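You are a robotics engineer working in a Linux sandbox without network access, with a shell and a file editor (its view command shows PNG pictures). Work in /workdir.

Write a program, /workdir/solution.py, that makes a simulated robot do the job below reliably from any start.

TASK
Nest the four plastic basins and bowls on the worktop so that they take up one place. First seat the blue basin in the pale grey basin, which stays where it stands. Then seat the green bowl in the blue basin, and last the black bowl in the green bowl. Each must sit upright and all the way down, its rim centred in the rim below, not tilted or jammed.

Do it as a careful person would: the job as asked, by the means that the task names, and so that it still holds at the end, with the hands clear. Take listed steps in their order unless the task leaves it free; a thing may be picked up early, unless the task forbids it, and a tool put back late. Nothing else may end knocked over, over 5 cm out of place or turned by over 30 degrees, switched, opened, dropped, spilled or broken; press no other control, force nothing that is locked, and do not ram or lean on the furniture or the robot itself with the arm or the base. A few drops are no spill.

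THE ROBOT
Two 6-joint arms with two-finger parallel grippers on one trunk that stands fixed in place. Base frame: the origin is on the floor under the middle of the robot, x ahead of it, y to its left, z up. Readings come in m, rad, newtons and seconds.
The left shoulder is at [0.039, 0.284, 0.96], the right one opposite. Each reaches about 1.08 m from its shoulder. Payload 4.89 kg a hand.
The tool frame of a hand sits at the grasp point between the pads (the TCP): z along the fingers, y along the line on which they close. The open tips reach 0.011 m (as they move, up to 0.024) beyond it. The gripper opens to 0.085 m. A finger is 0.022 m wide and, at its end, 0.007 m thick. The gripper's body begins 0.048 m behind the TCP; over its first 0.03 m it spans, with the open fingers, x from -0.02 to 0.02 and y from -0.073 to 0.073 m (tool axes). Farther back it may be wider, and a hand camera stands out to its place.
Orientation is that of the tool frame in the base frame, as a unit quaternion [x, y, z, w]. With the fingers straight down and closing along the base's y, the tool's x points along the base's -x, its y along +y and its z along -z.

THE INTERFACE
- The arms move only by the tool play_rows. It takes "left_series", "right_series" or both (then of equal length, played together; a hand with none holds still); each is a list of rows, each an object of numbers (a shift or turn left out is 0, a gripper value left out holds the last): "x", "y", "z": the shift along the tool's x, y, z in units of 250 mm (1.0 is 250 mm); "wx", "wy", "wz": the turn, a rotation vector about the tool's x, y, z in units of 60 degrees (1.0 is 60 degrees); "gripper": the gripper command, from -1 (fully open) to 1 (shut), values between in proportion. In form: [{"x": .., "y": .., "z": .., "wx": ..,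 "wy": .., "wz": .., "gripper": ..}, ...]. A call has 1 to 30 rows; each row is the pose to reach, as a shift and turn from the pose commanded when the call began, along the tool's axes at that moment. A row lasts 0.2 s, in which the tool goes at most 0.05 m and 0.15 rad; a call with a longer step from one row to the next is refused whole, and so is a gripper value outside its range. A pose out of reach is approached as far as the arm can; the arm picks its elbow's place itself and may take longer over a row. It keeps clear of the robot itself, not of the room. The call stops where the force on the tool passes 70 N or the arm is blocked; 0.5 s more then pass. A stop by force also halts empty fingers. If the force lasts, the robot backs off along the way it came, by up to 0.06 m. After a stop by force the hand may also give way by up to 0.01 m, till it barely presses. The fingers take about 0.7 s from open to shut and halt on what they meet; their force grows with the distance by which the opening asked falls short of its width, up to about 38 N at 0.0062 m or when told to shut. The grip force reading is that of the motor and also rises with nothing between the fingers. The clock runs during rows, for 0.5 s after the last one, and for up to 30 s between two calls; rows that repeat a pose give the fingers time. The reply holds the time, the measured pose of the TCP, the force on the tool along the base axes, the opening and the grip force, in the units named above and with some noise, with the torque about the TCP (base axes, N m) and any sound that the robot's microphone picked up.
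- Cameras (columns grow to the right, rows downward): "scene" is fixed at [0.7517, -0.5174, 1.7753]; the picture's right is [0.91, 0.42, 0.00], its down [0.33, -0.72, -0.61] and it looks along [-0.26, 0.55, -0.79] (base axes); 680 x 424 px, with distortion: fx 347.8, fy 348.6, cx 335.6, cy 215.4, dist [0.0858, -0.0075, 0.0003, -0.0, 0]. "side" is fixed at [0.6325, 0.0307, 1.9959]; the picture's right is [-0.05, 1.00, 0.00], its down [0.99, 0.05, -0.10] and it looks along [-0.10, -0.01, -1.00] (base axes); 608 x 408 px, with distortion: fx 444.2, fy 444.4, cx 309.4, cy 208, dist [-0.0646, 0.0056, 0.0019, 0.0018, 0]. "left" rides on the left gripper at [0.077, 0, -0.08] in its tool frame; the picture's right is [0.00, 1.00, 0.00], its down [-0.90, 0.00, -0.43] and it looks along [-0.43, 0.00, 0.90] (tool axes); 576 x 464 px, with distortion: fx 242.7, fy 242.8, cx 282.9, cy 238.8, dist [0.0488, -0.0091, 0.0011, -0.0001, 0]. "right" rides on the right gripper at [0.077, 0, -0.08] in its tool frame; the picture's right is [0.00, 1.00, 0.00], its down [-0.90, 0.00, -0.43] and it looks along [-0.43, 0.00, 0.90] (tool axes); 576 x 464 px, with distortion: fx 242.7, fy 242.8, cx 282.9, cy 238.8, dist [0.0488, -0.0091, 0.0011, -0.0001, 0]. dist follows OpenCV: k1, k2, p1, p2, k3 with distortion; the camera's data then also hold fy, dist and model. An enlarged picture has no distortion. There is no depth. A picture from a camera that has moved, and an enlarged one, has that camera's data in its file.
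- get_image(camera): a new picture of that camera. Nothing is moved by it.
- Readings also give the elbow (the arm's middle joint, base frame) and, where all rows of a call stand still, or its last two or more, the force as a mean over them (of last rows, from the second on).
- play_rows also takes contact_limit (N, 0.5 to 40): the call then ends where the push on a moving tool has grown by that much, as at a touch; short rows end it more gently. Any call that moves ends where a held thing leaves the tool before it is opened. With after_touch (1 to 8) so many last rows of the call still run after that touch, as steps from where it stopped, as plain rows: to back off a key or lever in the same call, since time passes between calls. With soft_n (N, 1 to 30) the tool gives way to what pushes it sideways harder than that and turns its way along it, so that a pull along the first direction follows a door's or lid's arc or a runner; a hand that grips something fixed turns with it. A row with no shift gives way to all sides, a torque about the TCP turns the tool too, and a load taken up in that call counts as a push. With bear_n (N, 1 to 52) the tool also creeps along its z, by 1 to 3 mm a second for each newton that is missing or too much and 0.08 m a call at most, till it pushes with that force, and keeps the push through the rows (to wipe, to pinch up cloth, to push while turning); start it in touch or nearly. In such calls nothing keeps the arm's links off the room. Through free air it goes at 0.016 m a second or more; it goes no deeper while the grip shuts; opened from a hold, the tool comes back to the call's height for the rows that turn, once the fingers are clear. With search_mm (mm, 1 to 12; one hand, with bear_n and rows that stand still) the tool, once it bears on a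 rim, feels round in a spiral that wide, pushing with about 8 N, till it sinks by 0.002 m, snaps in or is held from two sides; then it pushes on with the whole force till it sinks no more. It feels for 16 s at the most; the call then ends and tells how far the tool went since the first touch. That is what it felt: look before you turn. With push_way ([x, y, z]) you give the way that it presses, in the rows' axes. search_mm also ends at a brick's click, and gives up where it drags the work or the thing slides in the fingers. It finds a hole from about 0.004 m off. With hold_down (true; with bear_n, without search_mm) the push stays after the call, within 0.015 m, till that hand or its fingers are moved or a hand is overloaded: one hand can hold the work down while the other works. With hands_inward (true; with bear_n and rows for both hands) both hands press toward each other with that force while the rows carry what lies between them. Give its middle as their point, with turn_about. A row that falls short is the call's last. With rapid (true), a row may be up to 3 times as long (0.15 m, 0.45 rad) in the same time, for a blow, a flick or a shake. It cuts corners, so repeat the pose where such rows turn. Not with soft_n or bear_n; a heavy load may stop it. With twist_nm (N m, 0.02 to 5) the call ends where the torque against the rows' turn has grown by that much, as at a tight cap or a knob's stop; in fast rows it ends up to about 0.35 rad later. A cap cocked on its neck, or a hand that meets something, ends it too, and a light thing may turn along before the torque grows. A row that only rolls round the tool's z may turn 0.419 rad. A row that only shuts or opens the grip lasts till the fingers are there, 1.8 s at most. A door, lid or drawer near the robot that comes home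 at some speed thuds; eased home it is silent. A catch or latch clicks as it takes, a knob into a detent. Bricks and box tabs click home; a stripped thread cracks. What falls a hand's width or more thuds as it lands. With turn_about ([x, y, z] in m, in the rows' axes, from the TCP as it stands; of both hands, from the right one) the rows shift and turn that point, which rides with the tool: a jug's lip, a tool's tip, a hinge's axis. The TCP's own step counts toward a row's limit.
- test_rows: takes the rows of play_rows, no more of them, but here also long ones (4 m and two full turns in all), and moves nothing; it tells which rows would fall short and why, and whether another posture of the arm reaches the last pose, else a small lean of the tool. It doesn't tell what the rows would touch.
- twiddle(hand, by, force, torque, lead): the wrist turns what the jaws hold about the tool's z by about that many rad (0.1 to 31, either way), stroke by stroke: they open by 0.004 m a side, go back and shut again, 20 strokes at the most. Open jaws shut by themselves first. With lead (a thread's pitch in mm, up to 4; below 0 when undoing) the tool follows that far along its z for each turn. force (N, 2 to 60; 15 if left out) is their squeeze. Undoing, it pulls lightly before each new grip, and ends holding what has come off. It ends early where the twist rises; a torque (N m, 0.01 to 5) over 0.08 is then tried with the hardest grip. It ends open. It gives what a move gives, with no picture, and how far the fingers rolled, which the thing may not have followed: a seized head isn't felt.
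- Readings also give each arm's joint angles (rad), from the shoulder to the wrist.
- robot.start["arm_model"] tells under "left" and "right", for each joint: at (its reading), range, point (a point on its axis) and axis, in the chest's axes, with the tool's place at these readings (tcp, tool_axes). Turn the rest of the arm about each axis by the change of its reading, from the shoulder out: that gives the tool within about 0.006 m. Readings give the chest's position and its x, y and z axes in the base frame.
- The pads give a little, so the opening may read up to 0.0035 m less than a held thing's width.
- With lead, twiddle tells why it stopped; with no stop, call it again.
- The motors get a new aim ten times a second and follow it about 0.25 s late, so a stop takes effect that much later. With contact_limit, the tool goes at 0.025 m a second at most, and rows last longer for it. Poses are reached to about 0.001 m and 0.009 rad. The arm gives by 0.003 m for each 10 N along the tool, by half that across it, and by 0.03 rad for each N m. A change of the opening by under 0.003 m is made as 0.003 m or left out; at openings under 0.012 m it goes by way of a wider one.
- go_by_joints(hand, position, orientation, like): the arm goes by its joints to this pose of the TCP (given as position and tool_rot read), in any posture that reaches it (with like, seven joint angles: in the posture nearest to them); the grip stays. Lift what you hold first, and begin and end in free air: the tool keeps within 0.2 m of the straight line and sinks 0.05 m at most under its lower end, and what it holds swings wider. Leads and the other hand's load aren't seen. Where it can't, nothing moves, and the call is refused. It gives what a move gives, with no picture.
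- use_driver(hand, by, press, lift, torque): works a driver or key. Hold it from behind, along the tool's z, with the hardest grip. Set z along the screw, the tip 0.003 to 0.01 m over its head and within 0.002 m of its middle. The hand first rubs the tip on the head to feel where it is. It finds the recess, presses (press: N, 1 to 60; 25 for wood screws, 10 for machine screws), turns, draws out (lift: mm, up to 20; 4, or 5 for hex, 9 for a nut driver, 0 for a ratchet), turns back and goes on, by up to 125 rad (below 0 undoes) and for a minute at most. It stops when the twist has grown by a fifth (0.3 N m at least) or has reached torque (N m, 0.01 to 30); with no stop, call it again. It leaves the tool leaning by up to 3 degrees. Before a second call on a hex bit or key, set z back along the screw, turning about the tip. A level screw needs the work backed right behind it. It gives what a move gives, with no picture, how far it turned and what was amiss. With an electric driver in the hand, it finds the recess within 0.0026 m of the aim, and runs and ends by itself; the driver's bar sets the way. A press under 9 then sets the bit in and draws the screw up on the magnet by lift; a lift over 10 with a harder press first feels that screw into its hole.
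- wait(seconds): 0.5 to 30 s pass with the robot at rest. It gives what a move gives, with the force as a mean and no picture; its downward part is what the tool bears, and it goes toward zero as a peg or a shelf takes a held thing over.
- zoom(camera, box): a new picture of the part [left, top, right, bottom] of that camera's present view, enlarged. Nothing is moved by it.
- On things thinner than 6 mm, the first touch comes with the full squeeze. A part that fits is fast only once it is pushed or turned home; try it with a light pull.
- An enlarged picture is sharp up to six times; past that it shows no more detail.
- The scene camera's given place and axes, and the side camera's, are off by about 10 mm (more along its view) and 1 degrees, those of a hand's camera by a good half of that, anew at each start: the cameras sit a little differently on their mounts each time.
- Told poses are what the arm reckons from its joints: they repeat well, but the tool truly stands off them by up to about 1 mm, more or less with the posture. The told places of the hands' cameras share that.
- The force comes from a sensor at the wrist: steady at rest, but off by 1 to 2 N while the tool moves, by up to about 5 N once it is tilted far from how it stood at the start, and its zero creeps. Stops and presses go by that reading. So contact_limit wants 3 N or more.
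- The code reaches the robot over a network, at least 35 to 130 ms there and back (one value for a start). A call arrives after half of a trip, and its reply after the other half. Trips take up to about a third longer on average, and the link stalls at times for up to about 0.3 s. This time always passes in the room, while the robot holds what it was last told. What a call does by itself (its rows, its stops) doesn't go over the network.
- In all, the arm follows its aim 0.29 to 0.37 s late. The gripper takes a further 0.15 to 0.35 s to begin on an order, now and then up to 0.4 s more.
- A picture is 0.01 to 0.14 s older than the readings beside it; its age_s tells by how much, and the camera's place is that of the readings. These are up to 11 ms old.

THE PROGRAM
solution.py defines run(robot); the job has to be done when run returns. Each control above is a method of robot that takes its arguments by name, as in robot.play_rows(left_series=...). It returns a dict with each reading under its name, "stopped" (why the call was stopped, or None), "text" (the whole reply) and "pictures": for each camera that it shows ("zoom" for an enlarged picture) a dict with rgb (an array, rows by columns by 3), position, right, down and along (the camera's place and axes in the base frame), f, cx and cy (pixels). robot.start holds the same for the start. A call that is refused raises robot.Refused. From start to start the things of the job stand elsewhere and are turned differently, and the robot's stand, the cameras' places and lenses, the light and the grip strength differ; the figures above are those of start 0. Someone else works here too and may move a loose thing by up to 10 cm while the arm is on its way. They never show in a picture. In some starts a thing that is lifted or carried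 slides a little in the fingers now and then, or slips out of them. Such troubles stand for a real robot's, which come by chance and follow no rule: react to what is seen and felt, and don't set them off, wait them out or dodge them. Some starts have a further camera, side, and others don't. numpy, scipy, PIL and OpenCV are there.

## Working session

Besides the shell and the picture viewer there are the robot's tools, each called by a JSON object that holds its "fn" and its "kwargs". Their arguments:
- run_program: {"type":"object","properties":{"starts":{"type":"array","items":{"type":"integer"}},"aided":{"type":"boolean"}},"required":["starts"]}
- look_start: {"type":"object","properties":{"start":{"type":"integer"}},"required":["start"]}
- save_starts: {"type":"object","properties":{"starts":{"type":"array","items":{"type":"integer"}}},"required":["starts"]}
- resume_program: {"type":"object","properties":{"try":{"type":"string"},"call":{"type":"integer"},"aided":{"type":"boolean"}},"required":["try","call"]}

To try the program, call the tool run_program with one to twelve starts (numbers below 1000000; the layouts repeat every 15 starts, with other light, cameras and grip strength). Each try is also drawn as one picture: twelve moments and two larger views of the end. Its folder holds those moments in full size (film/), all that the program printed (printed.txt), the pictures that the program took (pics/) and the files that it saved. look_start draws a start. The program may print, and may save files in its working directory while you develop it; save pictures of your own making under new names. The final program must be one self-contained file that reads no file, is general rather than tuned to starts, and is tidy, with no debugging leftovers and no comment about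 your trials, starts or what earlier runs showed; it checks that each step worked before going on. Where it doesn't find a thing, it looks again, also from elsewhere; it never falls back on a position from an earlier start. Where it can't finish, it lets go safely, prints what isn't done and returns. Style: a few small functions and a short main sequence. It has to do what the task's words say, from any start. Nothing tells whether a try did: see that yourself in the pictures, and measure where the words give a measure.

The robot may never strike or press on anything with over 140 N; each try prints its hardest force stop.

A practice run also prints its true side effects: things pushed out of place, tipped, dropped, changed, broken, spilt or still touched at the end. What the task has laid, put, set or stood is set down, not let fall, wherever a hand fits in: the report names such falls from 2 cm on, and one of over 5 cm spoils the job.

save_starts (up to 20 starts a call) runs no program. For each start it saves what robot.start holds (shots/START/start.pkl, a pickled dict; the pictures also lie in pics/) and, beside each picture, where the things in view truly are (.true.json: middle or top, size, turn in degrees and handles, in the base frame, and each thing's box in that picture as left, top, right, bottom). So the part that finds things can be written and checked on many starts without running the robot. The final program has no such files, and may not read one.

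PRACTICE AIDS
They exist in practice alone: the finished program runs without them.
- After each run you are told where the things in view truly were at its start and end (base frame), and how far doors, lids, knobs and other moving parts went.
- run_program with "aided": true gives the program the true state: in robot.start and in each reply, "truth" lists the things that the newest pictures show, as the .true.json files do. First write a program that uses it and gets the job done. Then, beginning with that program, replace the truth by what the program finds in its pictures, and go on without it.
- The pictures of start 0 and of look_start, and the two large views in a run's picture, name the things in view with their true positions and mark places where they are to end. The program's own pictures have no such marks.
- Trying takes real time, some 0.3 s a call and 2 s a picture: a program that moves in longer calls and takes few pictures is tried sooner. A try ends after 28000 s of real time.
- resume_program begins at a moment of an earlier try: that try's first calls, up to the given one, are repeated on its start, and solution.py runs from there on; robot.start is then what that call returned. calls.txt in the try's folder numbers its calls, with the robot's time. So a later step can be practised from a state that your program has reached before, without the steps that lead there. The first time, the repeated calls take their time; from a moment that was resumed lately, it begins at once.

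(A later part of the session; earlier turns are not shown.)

{"fn": "run_program", "kwargs": {"starts": [0]}}

```text
start 0: the program ran to its end; ended at 31 s after 40 calls; force stops 0; side effects: none; picture: runs/002_start0/film.png
truly, at the start (base frame, m): mixing basin middle [0.623, 0.122, 0.943], turned 104.0 degrees; mixing basin top [0.602, 0.39, 0.904], turned 145.0 degrees; plastic bowl middle [0.608, -0.12, 0.93], turned -77.0 degrees; mixing basin top [0.623, 0.122, 0.904], turned 104.0 degrees; plastic bowl middle [0.594, -0.3, 0.938], turned 88.0 degrees; mint bowl top [0.608, -0.12, 0.904], turned -77.0 degrees; mixing basin middle [0.602, 0.39, 0.943], turned 145.0 degrees; tongs middle [0.825, 0.285, 0.915], turned -87.0 degrees
truly, at the end (base frame, m): mixing basin middle [0.623, 0.122, 0.943], turned 104.0 degrees; mixing basin top [0.602, 0.39, 0.904], turned 145.0 degrees; plastic bowl middle [0.608, -0.12, 0.93], turned -77.0 degrees; mixing basin top [0.623, 0.122, 0.904], turned 104.0 degrees; plastic bowl middle [0.594, -0.3, 0.938], turned 88.0 degrees; mint bowl top [0.608, -0.12, 0.904], turned -77.0 degrees; mixing basin middle [0.602, 0.39, 0.943], turned 145.0 degrees; tongs middle [0.825, 0.285, 0.915], turned -87.0 degrees; slice of bread middle [0.874, -0.005, 0.924]
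truly, parts that move: top left kitchen bench drawer slides from 0 (shut) to 635 (open) mm: 0 at the start, 0 to 0 on the way, 0 at the end
top [199, 161, 366, 278] {'position': array([ 0.4927, -0.12  ,  1.2292]), 'right': array([-4.4e-03,  1.0e+00, -9.0e-04]), 'down': array([0.903 , 0.0043, 0.4297]), 'along': array([ 0.4297,  0.0011, -0.903 ]), 'f': 842.2, 'cx': 289.3, 'cy': 296.9, 'age_s': 0.033, 'rgb': (461, 576, 3)} 3.47 times; it has an f, cx and cy of its own
test {'stopped': None, 'text': 'every row is in reach', 'every row is in reach': '', 'pictures': {}}
time_s: 28.9
left_position: [0.4697, 0.2498, 1.2497]
left_tool_rot: [0.0, 1.0, -0.001, 0.001]
left_ft_force: [0.1, 0.3, -0.4]
left_wrist_torque: [-0.05, 0.02, 0.01]
left_finger_gap: 0.0853
left_grasp_force: 0.1
left_joint angles: [0.086, -0.127, 0.0, 1.414, 1.288, 1.569, 0.087]
left_elbow: [0.0058, 0.418, 1.3819]
right_position: [0.45, -0.3002, 1.2501]
right_tool_rot: [0.002, 1.0, 0.002, 0.0]
right_ft_force: [0.2, 0.2, 0.1]
right_wrist_torque: [-0.04, 0.05, -0.01]
right_finger_gap: 0.0853
right_grasp_force: 0.0
right_joint angles: [-0.038, -0.211, 0.0, 1.48, 1.267, 1.567, -0.035]
right_elbow: [-0.029, -0.4099, 1.3758]
right joints allow a turn about the tool's z of: [2.967, -2.967]
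chest position: [0.0, 0.0, 0.96]
chest axes: [[1.0, -0.0001, 0.0], [0.0001, 1.0, 0.0], [0.0, 0.0, 1.0]] []
test {'stopped': None, 'text': 'every row is in reach', 'every row is in reach': '', 'pictures': {}}
time_s: 30.6
left_position: [0.5706, 0.1218, 1.1989]
left_tool_rot: [0.0, 1.0, 0.004, -0.001]
left_ft_force: [-0.4, 0.3, 0.3]
left_wrist_torque: [-0.06, -0.06, 0.01]
left_finger_gap: 0.0853
left_grasp_force: 0.0
left_joint angles: [0.304, 0.215, 0.0, 1.187, 1.398, 1.58, 0.304]
left_elbow: [0.1451, 0.3861, 1.375]
right_position: [0.4498, -0.3008, 1.2501]
right_tool_rot: [0.002, 1.0, 0.0, -0.002]
right_ft_force: [-0.5, 0.0, 0.3]
right_wrist_torque: [0.0, -0.07, -0.01]
right_finger_gap: 0.0853
right_grasp_force: 0.0
right_joint angles: [-0.038, -0.209, 0.0, 1.478, 1.265, 1.571, -0.035]
right_elbow: [-0.028, -0.41, 1.376]
left joints allow a turn about the tool's z of: [3.316, -2.618]
chest position: [0.0, 0.0, 0.96]
chest axes: [[1.0, -0.0001, 0.0], [0.0001, 1.0, 0.0], [0.0, 0.0, 1.0]] []
['stopped', 'text', 'taken', 'pictures']
blue_top [180, 149, 383, 291] {'position': array([0.4936, 0.1214, 1.2789]), 'right': array([3.0e-04, 1.0e+00, 4.8e-03]), 'down': array([ 0.9031, -0.0023,  0.4295]), 'along': array([ 0.4295,  0.0043, -0.9031]), 'f': 694.3, 'cx': 291.7, 'cy': 283.6, 'age_s': 0.027, 'rgb': (461, 576, 3)} 2.86 times; it has an f, cx and cy of its own
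```

```bash
cd /workdir; ls runs/002_start0 runs/002_start0/pics; cat runs/002_start0/calls.txt | cut -c1-150 | head -20; grep -E "^test|^blue|^green|^black|left_position|right_position" runs/002_start0/printed.txt | cut -c1-260 | head -40; cd runs/002_start0; python3 -c "
import pickle,cv2,numpy as np,glob
ims=[]
for n in ['blue','green','black','blue_top','green_top','black_top']:
    c,z=pickle.load(open(glob.glob('**/'+n+'.pkl',recursive=True)[0],'rb'))
    ims.append(cv2.resize(z['rgb'][...,::-1],(576,461)))
cv2.imwrite('/workdir/dev/m.png',np.vstack([np.hstack(ims[:3]),np.hstack(ims[3:])]))
"
```

```text
runs/002_start0:
black.pkl
black_top.pkl
blue.pkl
blue_top.pkl
calls.txt
film
film.png
green.pkl
green_top.pkl
pics
printed.txt
solution.py

runs/002_start0/pics:
000_left.json
000_left.png
000_right.json
000_right.png
000_scene.json
000_scene.png
000_side.json
000_side.png
005_left.json
005_left.png
006_zoom.json
006_zoom.png
017_right.json
017_right.png
018_zoom.json
018_zoom.png
026_right.json
026_right.png
027_zoom.json
027_zoom.png
033_right.json
033_right.png
034_zoom.json
034_zoom.png
037_right.json
037_right.png
038_zoom.json
038_zoom.png
044_left.json
044_left.png
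045_zoom.json
045_zoom.png
1 0.1 s test_rows
2 2.7 s play_rows
3 2.9 s test_rows
4 4.2 s play_rows
5 4.4 s get_image
6 4.5 s zoom
7 4.7 s test_rows
8 6.5 s play_rows
9 6.6 s test_rows
10 9.2 s play_rows
11 9.4 s test_rows
12 12.0 s play_rows
13 12.1 s test_rows
14 13.7 s play_rows
15 13.9 s get_image
16 14.0 s zoom
17 14.2 s test_rows
18 15.8 s play_rows
19 15.9 s test_rows
20 17.5 s play_rows
test {'stopped': None, 'text': 'every row is in reach', 'every row is in reach': '', 'pictures': {}}
left_position: [0.4699, 0.1221, 1.1505]
right_position: [0.4531, -0.1414, 1.2131]
test {'stopped': None, 'text': 'every row is in reach', 'every row is in reach': '', 'pictures': {}}
left_position: [0.4702, 0.1227, 1.0198]
right_position: [0.4532, -0.1415, 1.2131]
blue [169, 121, 394, 279] {'position': array([0.3652, 0.1231, 0.9848]), 'right': array([ 8.0e-04,  1.0e+00, -1.5e-03]), 'down': array([0.0032, 0.0015, 1.    ]), 'along': array([ 1.0e+00, -8.0e-04, -3.2e-03]), 'f': 628.1, 'cx': 291.4, 'cy': 329.3, 'age_s': 0.05
test {'stopped': None, 'text': 'every row is in reach', 'every row is in reach': '', 'pictures': {}}
left_position: [0.4694, 0.1212, 1.2004]
right_position: [0.4531, -0.1413, 1.2131]
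test {'stopped': None, 'text': 'every row is in reach', 'every row is in reach': '', 'pictures': {}}
left_position: [0.4696, 0.2499, 1.2498]
right_position: [0.4532, -0.1415, 1.2131]
test {'stopped': None, 'text': 'every row is in reach', 'every row is in reach': '', 'pictures': {}}
left_position: [0.4696, 0.2501, 1.2496]
right_position: [0.4698, -0.1201, 1.1508]
test {'stopped': None, 'text': 'every row is in reach', 'every row is in reach': '', 'pictures': {}}
left_position: [0.4697, 0.2502, 1.2496]
right_position: [0.471, -0.1195, 0.9942]
green [192, 145, 373, 272] {'position': array([ 0.3658, -0.119 ,  0.9587]), 'right': array([ 0.005 ,  1.    , -0.0013]), 'down': array([-0.005 ,  0.0013,  1.    ]), 'along': array([ 1.   , -0.005,  0.005]), 'f': 777.9, 'cx': 289.0, 'cy': 326.6, 'age_s': 0.031,
test {'stopped': None, 'text': 'every row is in reach', 'every row is in reach': '', 'pictures': {}}
left_position: [0.4697, 0.25, 1.2496]
right_position: [0.47, -0.1206, 1.1503]
test {'stopped': None, 'text': 'every row is in reach', 'every row is in reach': '', 'pictures': {}}
left_position: [0.4696, 0.2497, 1.2497]
right_position: [0.4694, -0.2998, 1.1497]
test {'stopped': None, 'text': 'every row is in reach', 'every row is in reach': '', 'pictures': {}}
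left_position: [0.4697, 0.2499, 1.2497]
right_position: [0.4708, -0.2993, 1.0098]
black [186, 133, 378, 267] {'position': array([ 0.3658, -0.2984,  0.9748]), 'right': array([0.0055, 1.    , 0.0024]), 'down': array([ 0.0035, -0.0024,  1.    ]), 'along': array([ 1.    , -0.0055, -0.0036]), 'f': 734.1, 'cx': 290.5, 'cy': 346.5, 'age_s': 0.05, 
test {'stopped': None, 'text': 'every row is in reach', 'every row is in reach': '', 'pictures': {}}
left_position: [0.4696, 0.2498, 1.2497]
right_position: [0.4691, -0.2994, 1.2004]
test {'stopped': None, 'text': 'every row is in reach', 'every row is in reach': '', 'pictures': {}}
left_position: [0.4697, 0.25, 1.2497]
right_position: [0.5511, -0.2998, 1.1502]
black_top [198, 165, 368, 284] {'position': array([ 0.474 , -0.3003,  1.2296]), 'right': array([-0.0054,  1.    , -0.0037]), 'down': array([0.9009, 0.0064, 0.434 ]), 'along': array([ 0.434 , -0.0011, -0.9009]), 'f': 827.4, 'cx': 287.5, 'cy': 278.8, 'age_s': 0.
test {'stopped': None, 'text': 'every row is in reach', 'every row is in reach': '', 'pictures': {}}
left_position: [0.4695, 0.2499, 1.2497]
right_position: [0.5694, -0.1195, 1.1496]
```

View /workdir/dev/m.png

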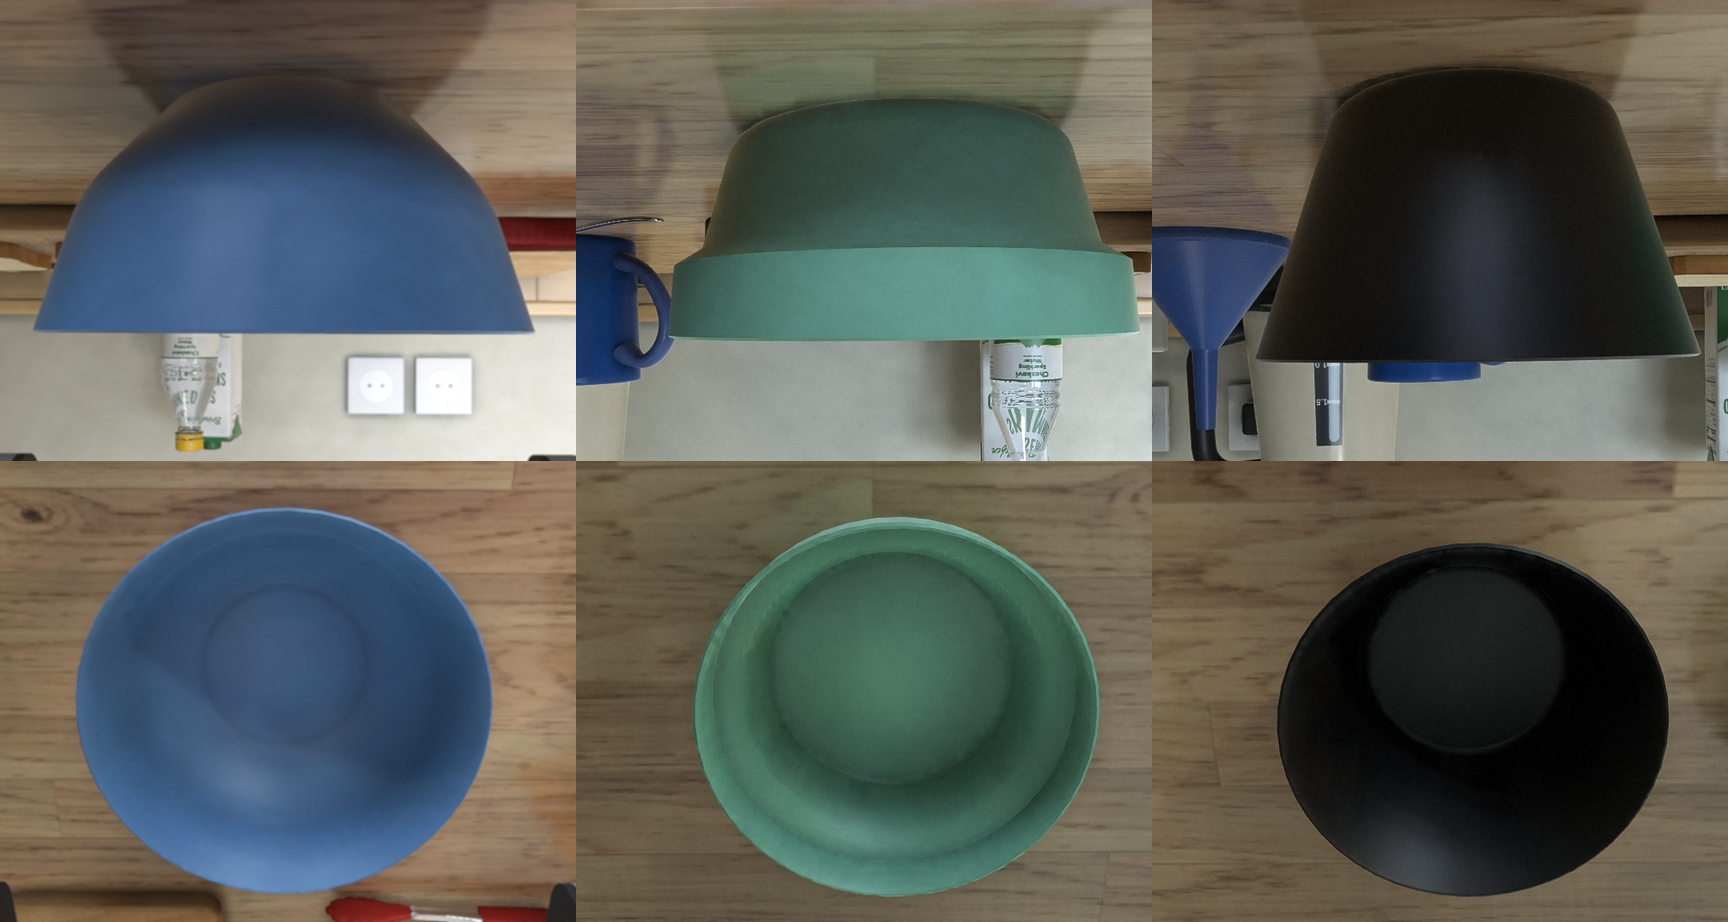

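```bash
cd /workdir; cp solution.py dev/explore1.py; cat > solution.py <<'EOF'
import numpy as np, pickle
from scipy.spatial.transform import Rotation as Rot
DOWN = Rot.from_quat([0,1,0,0])
B={'blue':(0.095,0.086,17),'green':(0.07,0.06,0),'black':(0.066,0.076,19)}
def run(robot):
    st = {'r': robot.start}
    def pose(h):
        r = st['r']; return np.array(r[h+'_position']), Rot.from_quat(r[h+'_tool_rot'])
    def rows(h,p,R,step=0.04):
        p0,R0 = pose(h)
        d = R0.inv().apply(np.array(p)-p0); w=(R0.inv()*R).as_rotvec()
        n = int(max(1,np.ceil(np.linalg.norm(d)/step),np.ceil(np.linalg.norm(w)/0.14)))
        return [dict(zip(['x','y','z','wx','wy','wz'],[float(v) for v in np.r_[d/0.25,w/np.radians(60)]*k/n])) for k in range(1,n+1)]
    def rep(h,tag):
        r=st['r']; print(tag,r['time_s'],r['stopped'],r[h+'_position'],'F',r[h+'_ft_force'],'T',r[h+'_wrist_torque'],'gap',r[h+'_finger_gap'],r[h+'_grasp_force'],[k for k in r if 'sound' in k or 'heard' in k])
    def go(h,p,R,tag='go',step=0.04,**kw):
        st['r']=robot.play_rows(**{h+'_series':rows(h,p,R,step)},**kw); rep(h,tag)
        if st['r']['stopped']: print(st['r']['text'])
    def grip(h,w):
        st['r']=robot.play_rows(**{h+'_series':[{'gripper':1-2*w/0.085}]}); rep(h,'grip')
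    def truth(h,tag):
        r=robot.get_image(camera=h)
        pickle.dump(r['pictures'][h],open(tag+'.pkl','wb'))
        out=[]
        for r in (r,robot.get_image(camera='scene')):
            T=r['truth']
            if isinstance(T,dict): T=T.get('things',T)
            for t in T:
                if 'centre' in t and ('bowl' in t['name'] or 'basin' in t['name']):
                    k=(t['name'],t['centre'],t['size'],t['tilt'],t['foot_top_z'])
                    if k not in out: out.append(k)
        for k in out: print('   ',tag,k)
    def grasp(c,name,az,depth):
        R_,H,a=B[name]; a=np.radians(a)
        r=np.array([np.cos(az),np.sin(az),0]); Z=np.array([0,0,1.])
        z=-np.cos(a)*Z-np.sin(a)*r
        y=np.cos(a)*r-np.sin(a)*Z
        x=np.cross(y,z)
        p=np.array(c)+r*(R_-0.001)+z*(depth-0.024)
        return p,Rot.from_matrix(np.c_[x,y,z]),z
    h='left'
    tgt=np.array([0.602,0.39])
    for name,c,zr in [('blue',[0.623,0.122,0.986],0.995),('green',[0.608,-0.12,0.96],0.98)]:
        az=np.radians(150)
        p,R,z=grasp(c,name,az,0.015)
        if name=='blue': go('right',[0.4,-0.4,1.25],DOWN)
        grip(h,0.03)
        go(h,p-z*0.1,R)
        go(h,p-z*0.04,R)
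        truth(h,name+'_hover')
        go(h,p,R,'down',contact_limit=5)
        grip(h,0)
        truth(h,name+'_gripped')
        go(h,p+[0,0,0.125],R,step=0.02)
        truth(h,name+'_lifted')
        q,R,z=grasp([*tgt,zr],name,az,0.015)
        go(h,[q[0],q[1],p[2]+0.125],R,step=0.02)
        truth(h,name+'_over')
        go(h,q+[0,0,0.025],R,step=0.02)
        truth(h,name+'_low')
        go(h,q-[0,0,0.015],R,'touch',contact_limit=4)
        truth(h,name+'_touch')
        grip(h,0.016)
        truth(h,name+'_open')
        go(h,pose(h)[0]-z*0.06,R,step=0.02)
        go(h,[0.62,0.39,1.2],DOWN)
        truth(h,name+'_done')
EOF
```

```text
(no output)
```

{"fn": "run_program", "kwargs": {"starts": [0], "aided": true}}

```text
start 0: the program ran to its end; ended at 58 s after 57 calls; force stops 0; side effects: none; picture: runs/003_start0/film.png
truly, at the start (base frame, m): mixing basin middle [0.623, 0.122, 0.943], turned 104.0 degrees; mixing basin top [0.602, 0.39, 0.904], turned 145.0 degrees; plastic bowl middle [0.608, -0.12, 0.93], turned -77.0 degrees; mixing basin top [0.623, 0.122, 0.904], turned 104.0 degrees; plastic bowl middle [0.594, -0.3, 0.938], turned 88.0 degrees; mint bowl top [0.608, -0.12, 0.904], turned -77.0 degrees; mixing basin middle [0.602, 0.39, 0.943], turned 145.0 degrees; tongs middle [0.825, 0.285, 0.915], turned -87.0 degrees
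truly, at the end (base frame, m): mixing basin middle [0.596, 0.396, 0.961], turned 105.0 degrees; mixing basin top [0.597, 0.396, 0.904], turned 144.0 degrees; plastic bowl middle [0.596, 0.397, 0.954], turned -75.0 degrees; mixing basin top [0.596, 0.396, 0.922], turned 105.0 degrees; plastic bowl middle [0.594, -0.3, 0.938], turned 88.0 degrees; mint bowl top [0.595, 0.397, 0.928], turned -75.0 degrees; mixing basin middle [0.597, 0.396, 0.943], turned 144.0 degrees; tongs middle [0.825, 0.285, 0.915], turned -87.0 degrees
truly, parts that move: top left kitchen bench drawer slides from 0 (shut) to 635 (open) mm: 0 at the start, 0 to 0 on the way, 0 at the end
line, as far along as the tool got [0.543, 0.4235, 0.9963] F [0.4, 0.1, 1.0] T [-0.09, -0.12, 0.03] gap 0.0031 32.7 []
time_s: 52.0
left_position: [0.543, 0.4235, 0.9963]
left_tool_rot: [-0.5, 0.866, -0.006, 0.003]
left_ft_force: [0.4, 0.1, 1.0]
left_wrist_torque: [-0.09, -0.12, 0.03]
left_finger_gap: 0.0031
left_grasp_force: 32.7
left_joint angles: [-0.295, -0.005, 0.0, 1.962, 1.965, 1.56, 0.754]
left_elbow: [0.06, 0.413, 1.385]
right_position: [0.3999, -0.4001, 1.2498]
right_tool_rot: [0.0, 1.0, 0.0, 0.001]
right_ft_force: [-0.2, -0.4, 0.5]
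right_wrist_torque: [0.07, -0.02, -0.03]
right_finger_gap: 0.0853
right_grasp_force: 0.2
right_joint angles: [-0.346, -0.374, 0.0, 1.59, 1.218, 1.571, -0.347]
right_elbow: [-0.0828, -0.3611, 1.3561]
left joints allow a turn about the tool's z of: [3.665, -2.269]
chest position: [0.0001, 0.0, 0.96]
chest axes: [[1.0, 0.0, 0.0], [0.0, 1.0, 0.0001], [0.0, -0.0001, 1.0]]
stopped in row 2 (left hand): the force on the tool changed by as much as was asked; the commanded pose now lies on the row's line, as far along as the tool got
    green_touch ('mixing basin', [0.6, 0.394, 0.961], [0.19, 0.19, 0.086], 0, [0.917, 1.005])
    green_touch ('plastic bowl', [0.6, 0.394, 0.954], [0.14, 0.14, 0.06], 3, [0.918, 0.99])
    green_touch ('plastic bowl', [0.594, -0.3, 0.938], [0.132, 0.132, 0.076], 0, [0.9, 0.976])
    green_touch ('mixing basin', [0.601, 0.394, 0.943], [0.19, 0.19, 0.086], 0, [0.9, 0.986])
grip 53.7 None [0.5422, 0.423, 0.9959] F [0.4, 0.2, -0.9] T [-0.05, 0.03, 0.0] gap 0.0161 0.0 []
    green_open ('mixing basin', [0.596, 0.396, 0.961], [0.19, 0.19, 0.086], 0, [0.917, 1.005])
    green_open ('plastic bowl', [0.596, 0.396, 0.954], [0.14, 0.14, 0.06], 3, [0.919, 0.989])
    green_open ('plastic bowl', [0.594, -0.3, 0.938], [0.132, 0.132, 0.076], 0, [0.9, 0.976])
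    green_open ('mixing basin', [0.597, 0.396, 0.943], [0.19, 0.19, 0.086], 0, [0.9, 0.986])
go 55.6 None [0.5421, 0.4239, 1.0562] F [-0.3, 0.1, -0.6] T [-0.01, -0.05, 0.0] gap 0.0161 0.0 []
go 58.0 None [0.6199, 0.3889, 1.1996] F [-0.7, 0.0, -0.5] T [-0.01, -0.1, 0.01] gap 0.0161 0.0 []
    green_done ('mixing basin', [0.596, 0.396, 0.961], [0.19, 0.19, 0.086], 0, [0.917, 1.005])
    green_done ('plastic bowl', [0.596, 0.397, 0.954], [0.14, 0.14, 0.06], 3, [0.919, 0.989])
    green_done ('plastic bowl', [0.594, -0.3, 0.938], [0.132, 0.132, 0.076], 0, [0.9, 0.976])
    green_done ('mixing basin', [0.597, 0.396, 0.943], [0.19, 0.19, 0.086], 0, [0.9, 0.986])
```

```bash
cd /workdir; cp solution.py dev/explore2.py; grep -vE "^(left_|right_|chest|time_s|left joints|right joints)" runs/003_start0/printed.txt | grep -v "0.132" | sed 's/the force on the tool changed.*got/TOUCH/' | cut -c1-200; cd runs/003_start0; python3 -c "
import pickle,cv2,numpy as np,glob
ims=[]
for b in ['blue','green']:
  for n in ['hover','lifted','over','low']:
    c=pickle.load(open(b+'_'+n+'.pkl','rb'))
    ims.append(cv2.resize(c['rgb'][...,::-1],(480,386)))
cv2.imwrite('/workdir/dev/m.png',np.vstack([np.hstack(ims[:4]),np.hstack(ims[4:])]))
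"
```

```text
go 2.2 None [0.3996, -0.4, 1.2498] F [-0.3, 0.2, 0.1] T [-0.04, -0.05, -0.01] gap 0.0853 0.0 []
grip 4.0 None [0.518, 0.2142, 1.214] F [0.3, -0.2, -0.2] T [0.02, 0.03, 0.01] gap 0.0301 0.1 []
go 6.4 None [0.514, 0.1849, 1.0904] F [0.6, 0.1, 0.2] T [0.0, 0.09, 0.0] gap 0.0301 0.1 []
go 7.6 None [0.5291, 0.1767, 1.033] F [0.3, 0.9, 0.0] T [-0.11, 0.04, -0.03] gap 0.0301 0.0 []
    blue_hover ('mixing basin', [0.623, 0.122, 0.943], [0.19, 0.19, 0.086], 0, [0.9, 0.986])
    blue_hover ('plastic bowl', [0.608, -0.12, 0.93], [0.14, 0.14, 0.06], 0, [0.9, 0.96])
    blue_hover ('mixing basin', [0.602, 0.39, 0.943], [0.19, 0.19, 0.086], 0, [0.9, 0.986])
down 10.3 None [0.5398, 0.1701, 0.9947] F [0.4, -0.2, 0.5] T [0.04, 0.08, 0.01] gap 0.0301 0.1 []
grip 11.9 None [0.5399, 0.1701, 0.9949] F [0.9, -0.4, 1.1] T [0.04, 0.06, -0.02] gap 0.0028 32.6 []
    blue_gripped ('mixing basin', [0.621, 0.124, 0.943], [0.19, 0.19, 0.086], 0, [0.9, 0.986])
    blue_gripped ('plastic bowl', [0.608, -0.12, 0.93], [0.14, 0.14, 0.06], 0, [0.9, 0.96])
    blue_gripped ('mixing basin', [0.602, 0.39, 0.943], [0.19, 0.19, 0.086], 0, [0.9, 0.986])
go 14.4 None [0.5394, 0.1703, 1.1196] F [0.5, -0.5, -1.4] T [0.09, 0.12, 0.01] gap 0.0028 33.3 []
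    blue_lifted ('mixing basin', [0.62, 0.125, 1.065], [0.19, 0.19, 0.086], 1, [1.019, 1.111])
    blue_lifted ('plastic bowl', [0.608, -0.12, 0.93], [0.14, 0.14, 0.06], 0, [0.9, 0.96])
    blue_lifted ('mixing basin', [0.602, 0.39, 0.943], [0.19, 0.19, 0.086], 0, [0.9, 0.986])
go 18.3 None [0.5175, 0.4383, 1.1184] F [0.7, -0.2, -1.0] T [0.08, 0.16, -0.01] gap 0.0028 33.3 []
    blue_over ('mixing basin', [0.599, 0.394, 1.064], [0.19, 0.19, 0.086], 1, [1.019, 1.11])
    blue_over ('plastic bowl', [0.608, -0.12, 0.93], [0.14, 0.14, 0.06], 0, [0.9, 0.96])
    blue_over ('mixing basin', [0.602, 0.39, 0.943], [0.19, 0.19, 0.086], 0, [0.9, 0.986])
    blue_over ('mixing basin', [0.598, 0.393, 1.065], [0.19, 0.19, 0.086], 1, [1.02, 1.11])
go 20.4 None [0.5184, 0.4375, 1.0288] F [0.7, -0.1, -0.4] T [0.08, 0.18, 0.01] gap 0.0028 32.7 []
    blue_low ('mixing basin', [0.599, 0.392, 0.976], [0.19, 0.19, 0.086], 1, [0.931, 1.021])
    blue_low ('plastic bowl', [0.608, -0.12, 0.93], [0.14, 0.14, 0.06], 0, [0.9, 0.96])
    blue_low ('mixing basin', [0.602, 0.39, 0.943], [0.19, 0.19, 0.086], 0, [0.9, 0.986])
touch 22.4 stopped in row 2 (left hand): TOUCH [0.5189, 0.4378, 1.0133] F [0.6, -0.2, -0.8] T [0.07, 0.16, -0.01] gap 0.0028 32.6 []
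stopped in row 2 (left hand): TOUCH
    blue_touch ('mixing basin', [0.6, 0.392, 0.961], [0.19, 0.19, 0.086], 0, [0.917, 1.005])
    blue_touch ('plastic bowl', [0.608, -0.12, 0.93], [0.14, 0.14, 0.06], 0, [0.9, 0.96])
    blue_touch ('mixing basin', [0.6, 0.392, 0.943], [0.19, 0.19, 0.086], 0, [0.9, 0.986])
grip 24.1 None [0.5189, 0.4378, 1.0136] F [1.0, -0.1, -0.2] T [0.02, 0.13, 0.0] gap 0.0161 0.0 []
    blue_open ('mixing basin', [0.6, 0.393, 0.961], [0.19, 0.19, 0.086], 1, [0.917, 1.005])
    blue_open ('plastic bowl', [0.608, -0.12, 0.93], [0.14, 0.14, 0.06], 0, [0.9, 0.96])
    blue_open ('mixing basin', [0.6, 0.393, 0.943], [0.19, 0.19, 0.086], 0, [0.9, 0.986])
go 26.0 None [0.5035, 0.4473, 1.071] F [0.9, -0.1, -0.5] T [0.03, 0.09, -0.01] gap 0.0161 0.1 []
go 28.4 None [0.6204, 0.3892, 1.1995] F [-0.5, -0.1, -0.3] T [0.0, -0.06, 0.0] gap 0.0161 0.0 []
    blue_done ('mixing basin', [0.6, 0.393, 0.961], [0.19, 0.19, 0.086], 1, [0.917, 1.005])
    blue_done ('plastic bowl', [0.608, -0.12, 0.93], [0.14, 0.14, 0.06], 0, [0.9, 0.96])
    blue_done ('mixing basin', [0.6, 0.393, 0.943], [0.19, 0.19, 0.086], 0, [0.9, 0.986])
grip 30.1 None [0.6204, 0.3895, 1.1992] F [-0.4, 0.2, -0.3] T [-0.03, -0.05, 0.01] gap 0.0301 0.1 []
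go 33.5 None [0.5486, -0.0854, 1.0689] F [0.0, 0.6, -0.6] T [-0.1, 0.01, 0.0] gap 0.0301 0.0 []
go 34.6 None [0.5489, -0.0856, 1.0091] F [0.0, 0.0, -0.1] T [0.0, 0.0, 0.01] gap 0.0301 0.0 []
    green_hover ('mixing basin', [0.6, 0.393, 0.961], [0.19, 0.19, 0.086], 1, [0.917, 1.005])
    green_hover ('plastic bowl', [0.608, -0.12, 0.93], [0.14, 0.14, 0.06], 0, [0.9, 0.96])
down 37.4 None [0.5479, -0.0861, 0.9689] F [0.1, -0.1, 0.4] T [0.0, 0.02, 0.01] gap 0.0301 0.0 []
grip 39.0 None [0.5486, -0.0861, 0.9711] F [0.8, -0.2, 3.2] T [-0.2, -0.34, 0.01] gap 0.0037 33.3 []
    green_gripped ('mixing basin', [0.6, 0.393, 0.961], [0.19, 0.19, 0.086], 1, [0.917, 1.005])
    green_gripped ('plastic bowl', [0.606, -0.116, 0.931], [0.14, 0.14, 0.06], 1, [0.899, 0.963])
go 41.5 None [0.5482, -0.0861, 1.0927] F [0.3, -0.1, -1.2] T [0.03, 0.09, 0.0] gap 0.0028 33.0 []
    green_lifted ('mixing basin', [0.6, 0.393, 0.961], [0.19, 0.19, 0.086], 1, [0.917, 1.005])
    green_lifted ('plastic bowl', [0.604, -0.115, 1.047], [0.14, 0.14, 0.06], 6, [1.006, 1.088])
go 47.7 None [0.546, 0.4247, 1.0939] F [-0.3, -0.2, -0.8] T [0.04, -0.02, 0.01] gap 0.0028 33.0 []
    green_over ('mixing basin', [0.6, 0.393, 0.961], [0.19, 0.19, 0.086], 1, [0.917, 1.005])
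    green_over ('plastic bowl', [0.601, 0.395, 1.048], [0.14, 0.14, 0.06], 6, [1.008, 1.089])
    green_over ('mixing basin', [0.6, 0.393, 0.943], [0.19, 0.19, 0.086], 0, [0.9, 0.986])
go 49.7 None [0.5422, 0.424, 1.0143] F [0.1, 0.2, -0.4] T [-0.02, 0.05, 0.02] gap 0.0028 32.4 []
    green_low ('mixing basin', [0.6, 0.393, 0.961], [0.19, 0.19, 0.086], 1, [0.917, 1.005])
    green_low ('plastic bowl', [0.598, 0.395, 0.97], [0.14, 0.14, 0.06], 5, [0.931, 1.009])
    green_low ('mixing basin', [0.6, 0.393, 0.943], [0.19, 0.19, 0.086], 0, [0.9, 0.986])
touch 52.0 stopped in row 2 (left hand): TOUCH [0.543, 0.4235, 0.9963] F [0.4, 0.1, 1.0] T [-0.09, -0.12, 0.03] gap 0.0031 32.7 []
stopped in row 2 (left hand): TOUCH
    green_touch ('mixing basin', [0.6, 0.394, 0.961], [0.19, 0.19, 0.086], 0, [0.917, 1.005])
    green_touch ('plastic bowl', [0.6, 0.394, 0.954], [0.14, 0.14, 0.06], 3, [0.918, 0.99])
    green_touch ('mixing basin', [0.601, 0.394, 0.943], [0.19, 0.19, 0.086], 0, [0.9, 0.986])
grip 53.7 None [0.5422, 0.423, 0.9959] F [0.4, 0.2, -0.9] T [-0.05, 0.03, 0.0] gap 0.0161 0.0 []
    green_open ('mixing basin', [0.596, 0.396, 0.961], [0.19, 0.19, 0.086], 0, [0.917, 1.005])
    green_open ('plastic bowl', [0.596, 0.396, 0.954], [0.14, 0.14, 0.06], 3, [0.919, 0.989])
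    green_open ('mixing basin', [0.597, 0.396, 0.943], [0.19, 0.19, 0.086], 0, [0.9, 0.986])
go 55.6 None [0.5421, 0.4239, 1.0562] F [-0.3, 0.1, -0.6] T [-0.01, -0.05, 0.0] gap 0.0161 0.0 []
go 58.0 None [0.6199, 0.3889, 1.1996] F [-0.7, 0.0, -0.5] T [-0.01, -0.1, 0.01] gap 0.0161 0.0 []
    green_done ('mixing basin', [0.596, 0.396, 0.961], [0.19, 0.19, 0.086], 0, [0.917, 1.005])
    green_done ('plastic bowl', [0.596, 0.397, 0.954], [0.14, 0.14, 0.06], 3, [0.919, 0.989])
    green_done ('mixing basin', [0.597, 0.396, 0.943], [0.19, 0.19, 0.086], 0, [0.9, 0.986])
```

View /workdir/dev/m.png

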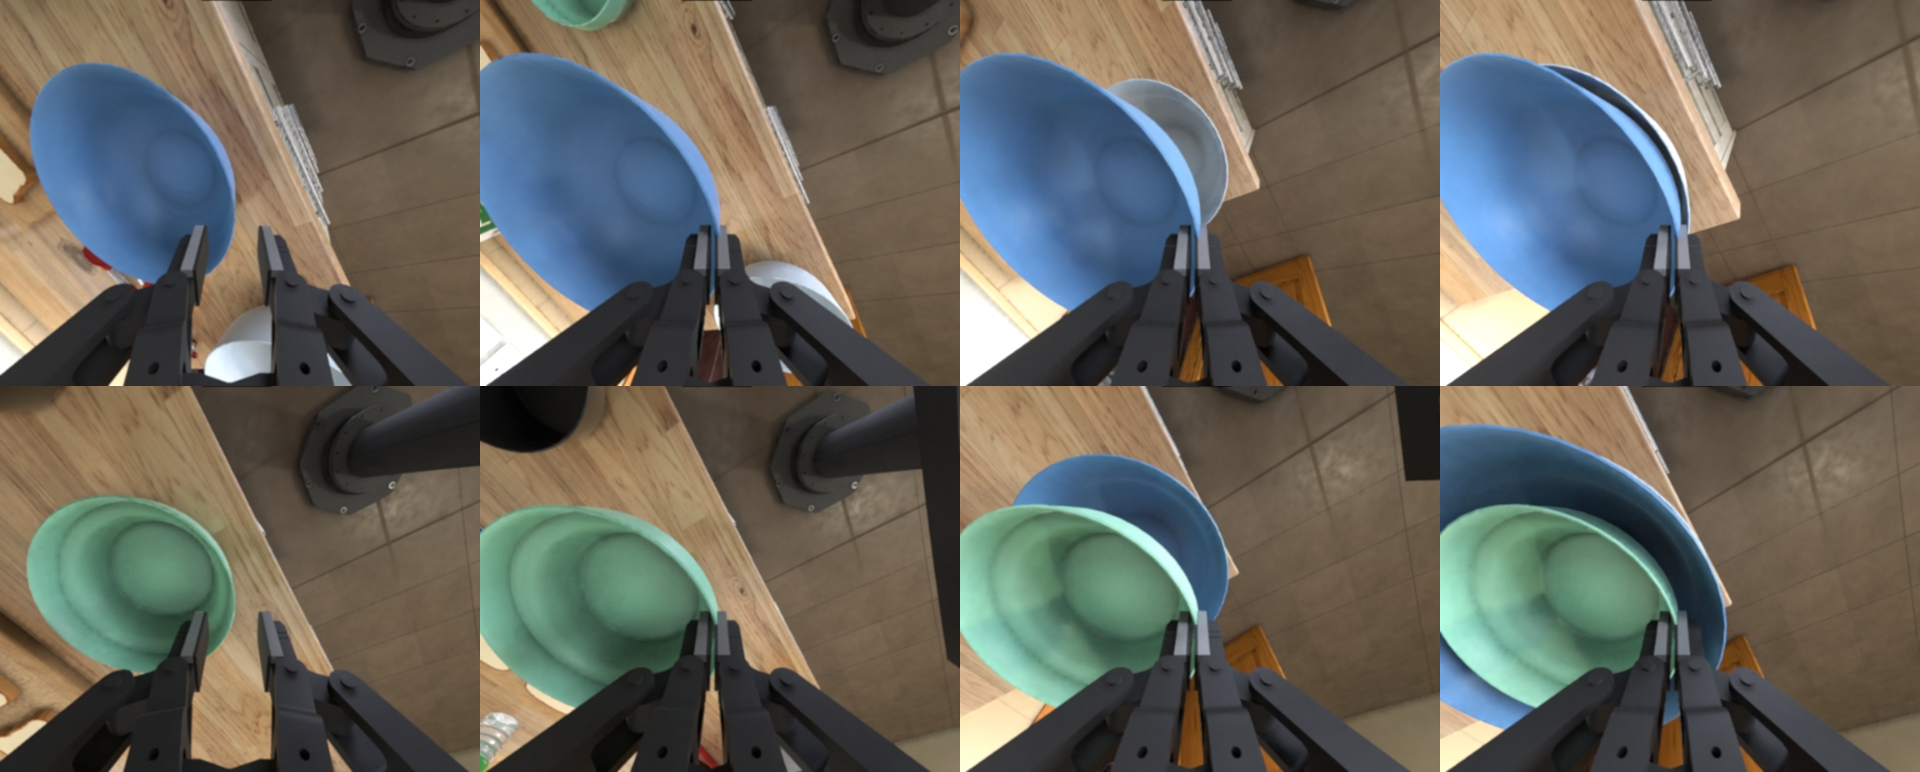

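```bash
cd /workdir; cat > dev/prof.py <<'EOF'
import pickle,cv2,numpy as np
# outer profile from the level side views: for each height, the largest radius whose circle stays inside the silhouette
for n,c,R,H in [('blue',[0.623,0.122],0.095,0.086),('green',[0.608,-0.12],0.07,0.06),('black',[0.594,-0.3],0.066,0.076)]:
    _,z=pickle.load(open(f'runs/002_start0/{n}.pkl','rb'))
    im=z['rgb'].astype(float)
    r,g,b=im[...,0],im[...,1],im[...,2]
    if n=='blue': m=(b>r*0.93)&(im.sum(2)<480)&(b>g*0.98)
    elif n=='green': m=(g>r*1.12)&(g>b)&(b>r*0.85)
    else: m=im.max(2)<48
    m=cv2.morphologyEx(m.astype(np.uint8),cv2.MORPH_OPEN,np.ones((5,5)))
    cv2.imwrite(f'dev/{n}_mask.png',m*255)
    rows=[]
    for v in range(60,365,12):
        us=np.nonzero(m[v])[0]
        if not m[v,270:300].any() and n!='black': continue
        if n=='black':
            us=us[(us>100)&(us<552)]
            if len(us)==0: continue
            a,bb=us.min(),us.max()
        else:
            a=288
            while a>0 and m[v,a-4:a].any(): a-=1
            bb=288
            while bb<575 and m[v,bb+1:bb+5].any(): bb+=1
        rows.append((v,a,bb))
    d=c[0]-z['position'][0]
    print(n,z['cy'],z['f'])
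    for v,a,bb in rows:
        th=np.arctan((bb-a+1)/2/z['f']); print(v,a,bb,'r %.4f z %.4f'%(d*np.sin(th),z['position'][2]-0.9+(v-z['cy'])/z['f']*d*np.cos(th)**2))
EOF
python3 dev/prof.py
```

```text
blue 329.3 628.1
96 253 324 r 0.0148 z -0.0106
108 212 363 r 0.0310 z -0.0047
120 184 386 r 0.0411 z 0.0011
132 160 408 r 0.0501 z 0.0069
144 139 430 r 0.0584 z 0.0126
156 120 448 r 0.0653 z 0.0182
168 106 461 r 0.0703 z 0.0235
180 95 472 r 0.0743 z 0.0286
192 85 481 r 0.0777 z 0.0336
204 78 489 r 0.0803 z 0.0384
216 72 496 r 0.0826 z 0.0431
228 68 500 r 0.0840 z 0.0476
240 64 504 r 0.0854 z 0.0522
252 59 508 r 0.0869 z 0.0567
264 55 511 r 0.0881 z 0.0611
276 51 515 r 0.0895 z 0.0656
288 47 520 r 0.0910 z 0.0700
300 43 523 r 0.0922 z 0.0743
312 39 527 r 0.0935 z 0.0786
324 34 531 r 0.0950 z 0.0829
green 326.6 777.9
96 269 294 r 0.0040 z -0.0131
108 242 434 r 0.0298 z -0.0083
120 205 469 r 0.0407 z -0.0038
132 186 485 r 0.0459 z 0.0003
144 179 492 r 0.0479 z 0.0041
156 177 496 r 0.0488 z 0.0077
168 175 499 r 0.0495 z 0.0114
180 170 502 r 0.0507 z 0.0151
192 168 507 r 0.0517 z 0.0187
204 164 510 r 0.0527 z 0.0223
216 165 512 r 0.0529 z 0.0259
228 162 516 r 0.0539 z 0.0295
240 155 522 r 0.0558 z 0.0332
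252 150 538 r 0.0587 z 0.0368
264 102 555 r 0.0678 z 0.0407
276 98 556 r 0.0685 z 0.0442
288 97 558 r 0.0689 z 0.0477
300 96 559 r 0.0692 z 0.0511
312 96 560 r 0.0694 z 0.0545
324 95 562 r 0.0698 z 0.0580
336 95 530 r 0.0654 z 0.0614
black 346.5 734.1
72 276 380 r 0.0163 z -0.0101
84 207 426 r 0.0338 z -0.0050
96 189 445 r 0.0393 z -0.0008
108 190 453 r 0.0404 z 0.0030
120 185 458 r 0.0419 z 0.0068
132 180 461 r 0.0430 z 0.0105
144 177 465 r 0.0441 z 0.0142
156 173 469 r 0.0452 z 0.0179
168 169 475 r 0.0467 z 0.0216
180 164 478 r 0.0479 z 0.0253
192 161 484 r 0.0492 z 0.0290
204 158 486 r 0.0499 z 0.0326
216 154 551 r 0.0597 z 0.0370
228 150 493 r 0.0521 z 0.0399
240 147 497 r 0.0531 z 0.0435
252 143 500 r 0.0541 z 0.0471
264 140 504 r 0.0551 z 0.0506
276 121 509 r 0.0584 z 0.0543
288 112 511 r 0.0600 z 0.0579
300 103 515 r 0.0618 z 0.0614
312 125 519 r 0.0593 z 0.0648
324 122 522 r 0.0601 z 0.0683
336 118 526 r 0.0612 z 0.0718
348 114 529 r 0.0622 z 0.0752
360 144 367 r 0.0344 z 0.0789
```

{"fn": "save_starts", "kwargs": {"starts": [20,21,22,23,24,25,26,27,28,29,30,31,32,33,34,35,36,37,38,39]}}

```text
shots/20: start.pkl, pics/000_scene.true.json, pics/000_right.true.json, pics/000_left.true.json, pics/000_side.true.json
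shots/21: start.pkl, pics/000_scene.true.json, pics/000_right.true.json, pics/000_left.true.json, pics/000_side.true.json
shots/22: start.pkl, pics/000_scene.true.json, pics/000_right.true.json, pics/000_left.true.json, pics/000_side.true.json
shots/23: start.pkl, pics/000_scene.true.json, pics/000_right.true.json, pics/000_left.true.json, pics/000_side.true.json
shots/24: start.pkl, pics/000_scene.true.json, pics/000_right.true.json, pics/000_left.true.json, pics/000_side.true.json
shots/25: start.pkl, pics/000_scene.true.json, pics/000_right.true.json, pics/000_left.true.json, pics/000_side.true.json
shots/26: start.pkl, pics/000_scene.true.json, pics/000_right.true.json, pics/000_left.true.json, pics/000_side.true.json
shots/27: start.pkl, pics/000_scene.true.json, pics/000_right.true.json, pics/000_left.true.json, pics/000_side.true.json
shots/28: start.pkl, pics/000_scene.true.json, pics/000_right.true.json, pics/000_left.true.json, pics/000_side.true.json
shots/29: start.pkl, pics/000_scene.true.json, pics/000_right.true.json, pics/000_left.true.json, pics/000_side.true.json
shots/30: start.pkl, pics/000_scene.true.json, pics/000_right.true.json, pics/000_left.true.json, pics/000_side.true.json
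shots/31: start.pkl, pics/000_scene.true.json, pics/000_right.true.json, pics/000_left.true.json, pics/000_side.true.json
shots/32: start.pkl, pics/000_scene.true.json, pics/000_right.true.json, pics/000_left.true.json, pics/000_side.true.json
shots/33: start.pkl, pics/000_scene.true.json, pics/000_right.true.json, pics/000_left.true.json, pics/000_side.true.json
shots/34: start.pkl, pics/000_scene.true.json, pics/000_right.true.json, pics/000_left.true.json, pics/000_side.true.json
shots/35: start.pkl, pics/000_scene.true.json, pics/000_right.true.json, pics/000_left.true.json, pics/000_side.true.json
shots/36: start.pkl, pics/000_scene.true.json, pics/000_right.true.json, pics/000_left.true.json, pics/000_side.true.json
shots/37: start.pkl, pics/000_scene.true.json, pics/000_right.true.json, pics/000_left.true.json, pics/000_side.true.json
shots/38: start.pkl, pics/000_scene.true.json, pics/000_right.true.json, pics/000_left.true.json, pics/000_side.true.json
shots/39: start.pkl, pics/000_scene.true.json, pics/000_right.true.json, pics/000_left.true.json, pics/000_side.true.json
```

{"fn": "save_starts", "kwargs": {"starts": [40,41,42,43,44,45,46,47,48,49,50,51,52,53,54,55,56,57,58,59]}}

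```text
shots/40: start.pkl, pics/000_scene.true.json, pics/000_right.true.json, pics/000_left.true.json, pics/000_side.true.json
shots/41: start.pkl, pics/000_scene.true.json, pics/000_right.true.json, pics/000_left.true.json, pics/000_side.true.json
shots/42: start.pkl, pics/000_scene.true.json, pics/000_right.true.json, pics/000_left.true.json, pics/000_side.true.json
shots/43: start.pkl, pics/000_scene.true.json, pics/000_right.true.json, pics/000_left.true.json, pics/000_side.true.json
shots/44: start.pkl, pics/000_scene.true.json, pics/000_right.true.json, pics/000_left.true.json, pics/000_side.true.json
shots/45: start.pkl, pics/000_scene.true.json, pics/000_right.true.json, pics/000_left.true.json, pics/000_side.true.json
shots/46: start.pkl, pics/000_scene.true.json, pics/000_right.true.json, pics/000_left.true.json, pics/000_side.true.json
shots/47: start.pkl, pics/000_scene.true.json, pics/000_right.true.json, pics/000_left.true.json, pics/000_side.true.json
shots/48: start.pkl, pics/000_scene.true.json, pics/000_right.true.json, pics/000_left.true.json, pics/000_side.true.json
shots/49: start.pkl, pics/000_scene.true.json, pics/000_right.true.json, pics/000_left.true.json, pics/000_side.true.json
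shots/50: start.pkl, pics/000_scene.true.json, pics/000_right.true.json, pics/000_left.true.json, pics/000_side.true.json
shots/51: start.pkl, pics/000_scene.true.json, pics/000_right.true.json, pics/000_left.true.json, pics/000_side.true.json
shots/52: start.pkl, pics/000_scene.true.json, pics/000_right.true.json, pics/000_left.true.json, pics/000_side.true.json
shots/53: start.pkl, pics/000_scene.true.json, pics/000_right.true.json, pics/000_left.true.json, pics/000_side.true.json
shots/54: start.pkl, pics/000_scene.true.json, pics/000_right.true.json, pics/000_left.true.json, pics/000_side.true.json
shots/55: start.pkl, pics/000_scene.true.json, pics/000_right.true.json, pics/000_left.true.json, pics/000_side.true.json
shots/56: start.pkl, pics/000_scene.true.json, pics/000_right.true.json, pics/000_left.true.json, pics/000_side.true.json
shots/57: start.pkl, pics/000_scene.true.json, pics/000_right.true.json, pics/000_left.true.json, pics/000_side.true.json
shots/58: start.pkl, pics/000_scene.true.json, pics/000_right.true.json, pics/000_left.true.json, pics/000_side.true.json
shots/59: start.pkl, pics/000_scene.true.json, pics/000_right.true.json, pics/000_left.true.json, pics/000_side.true.json
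```

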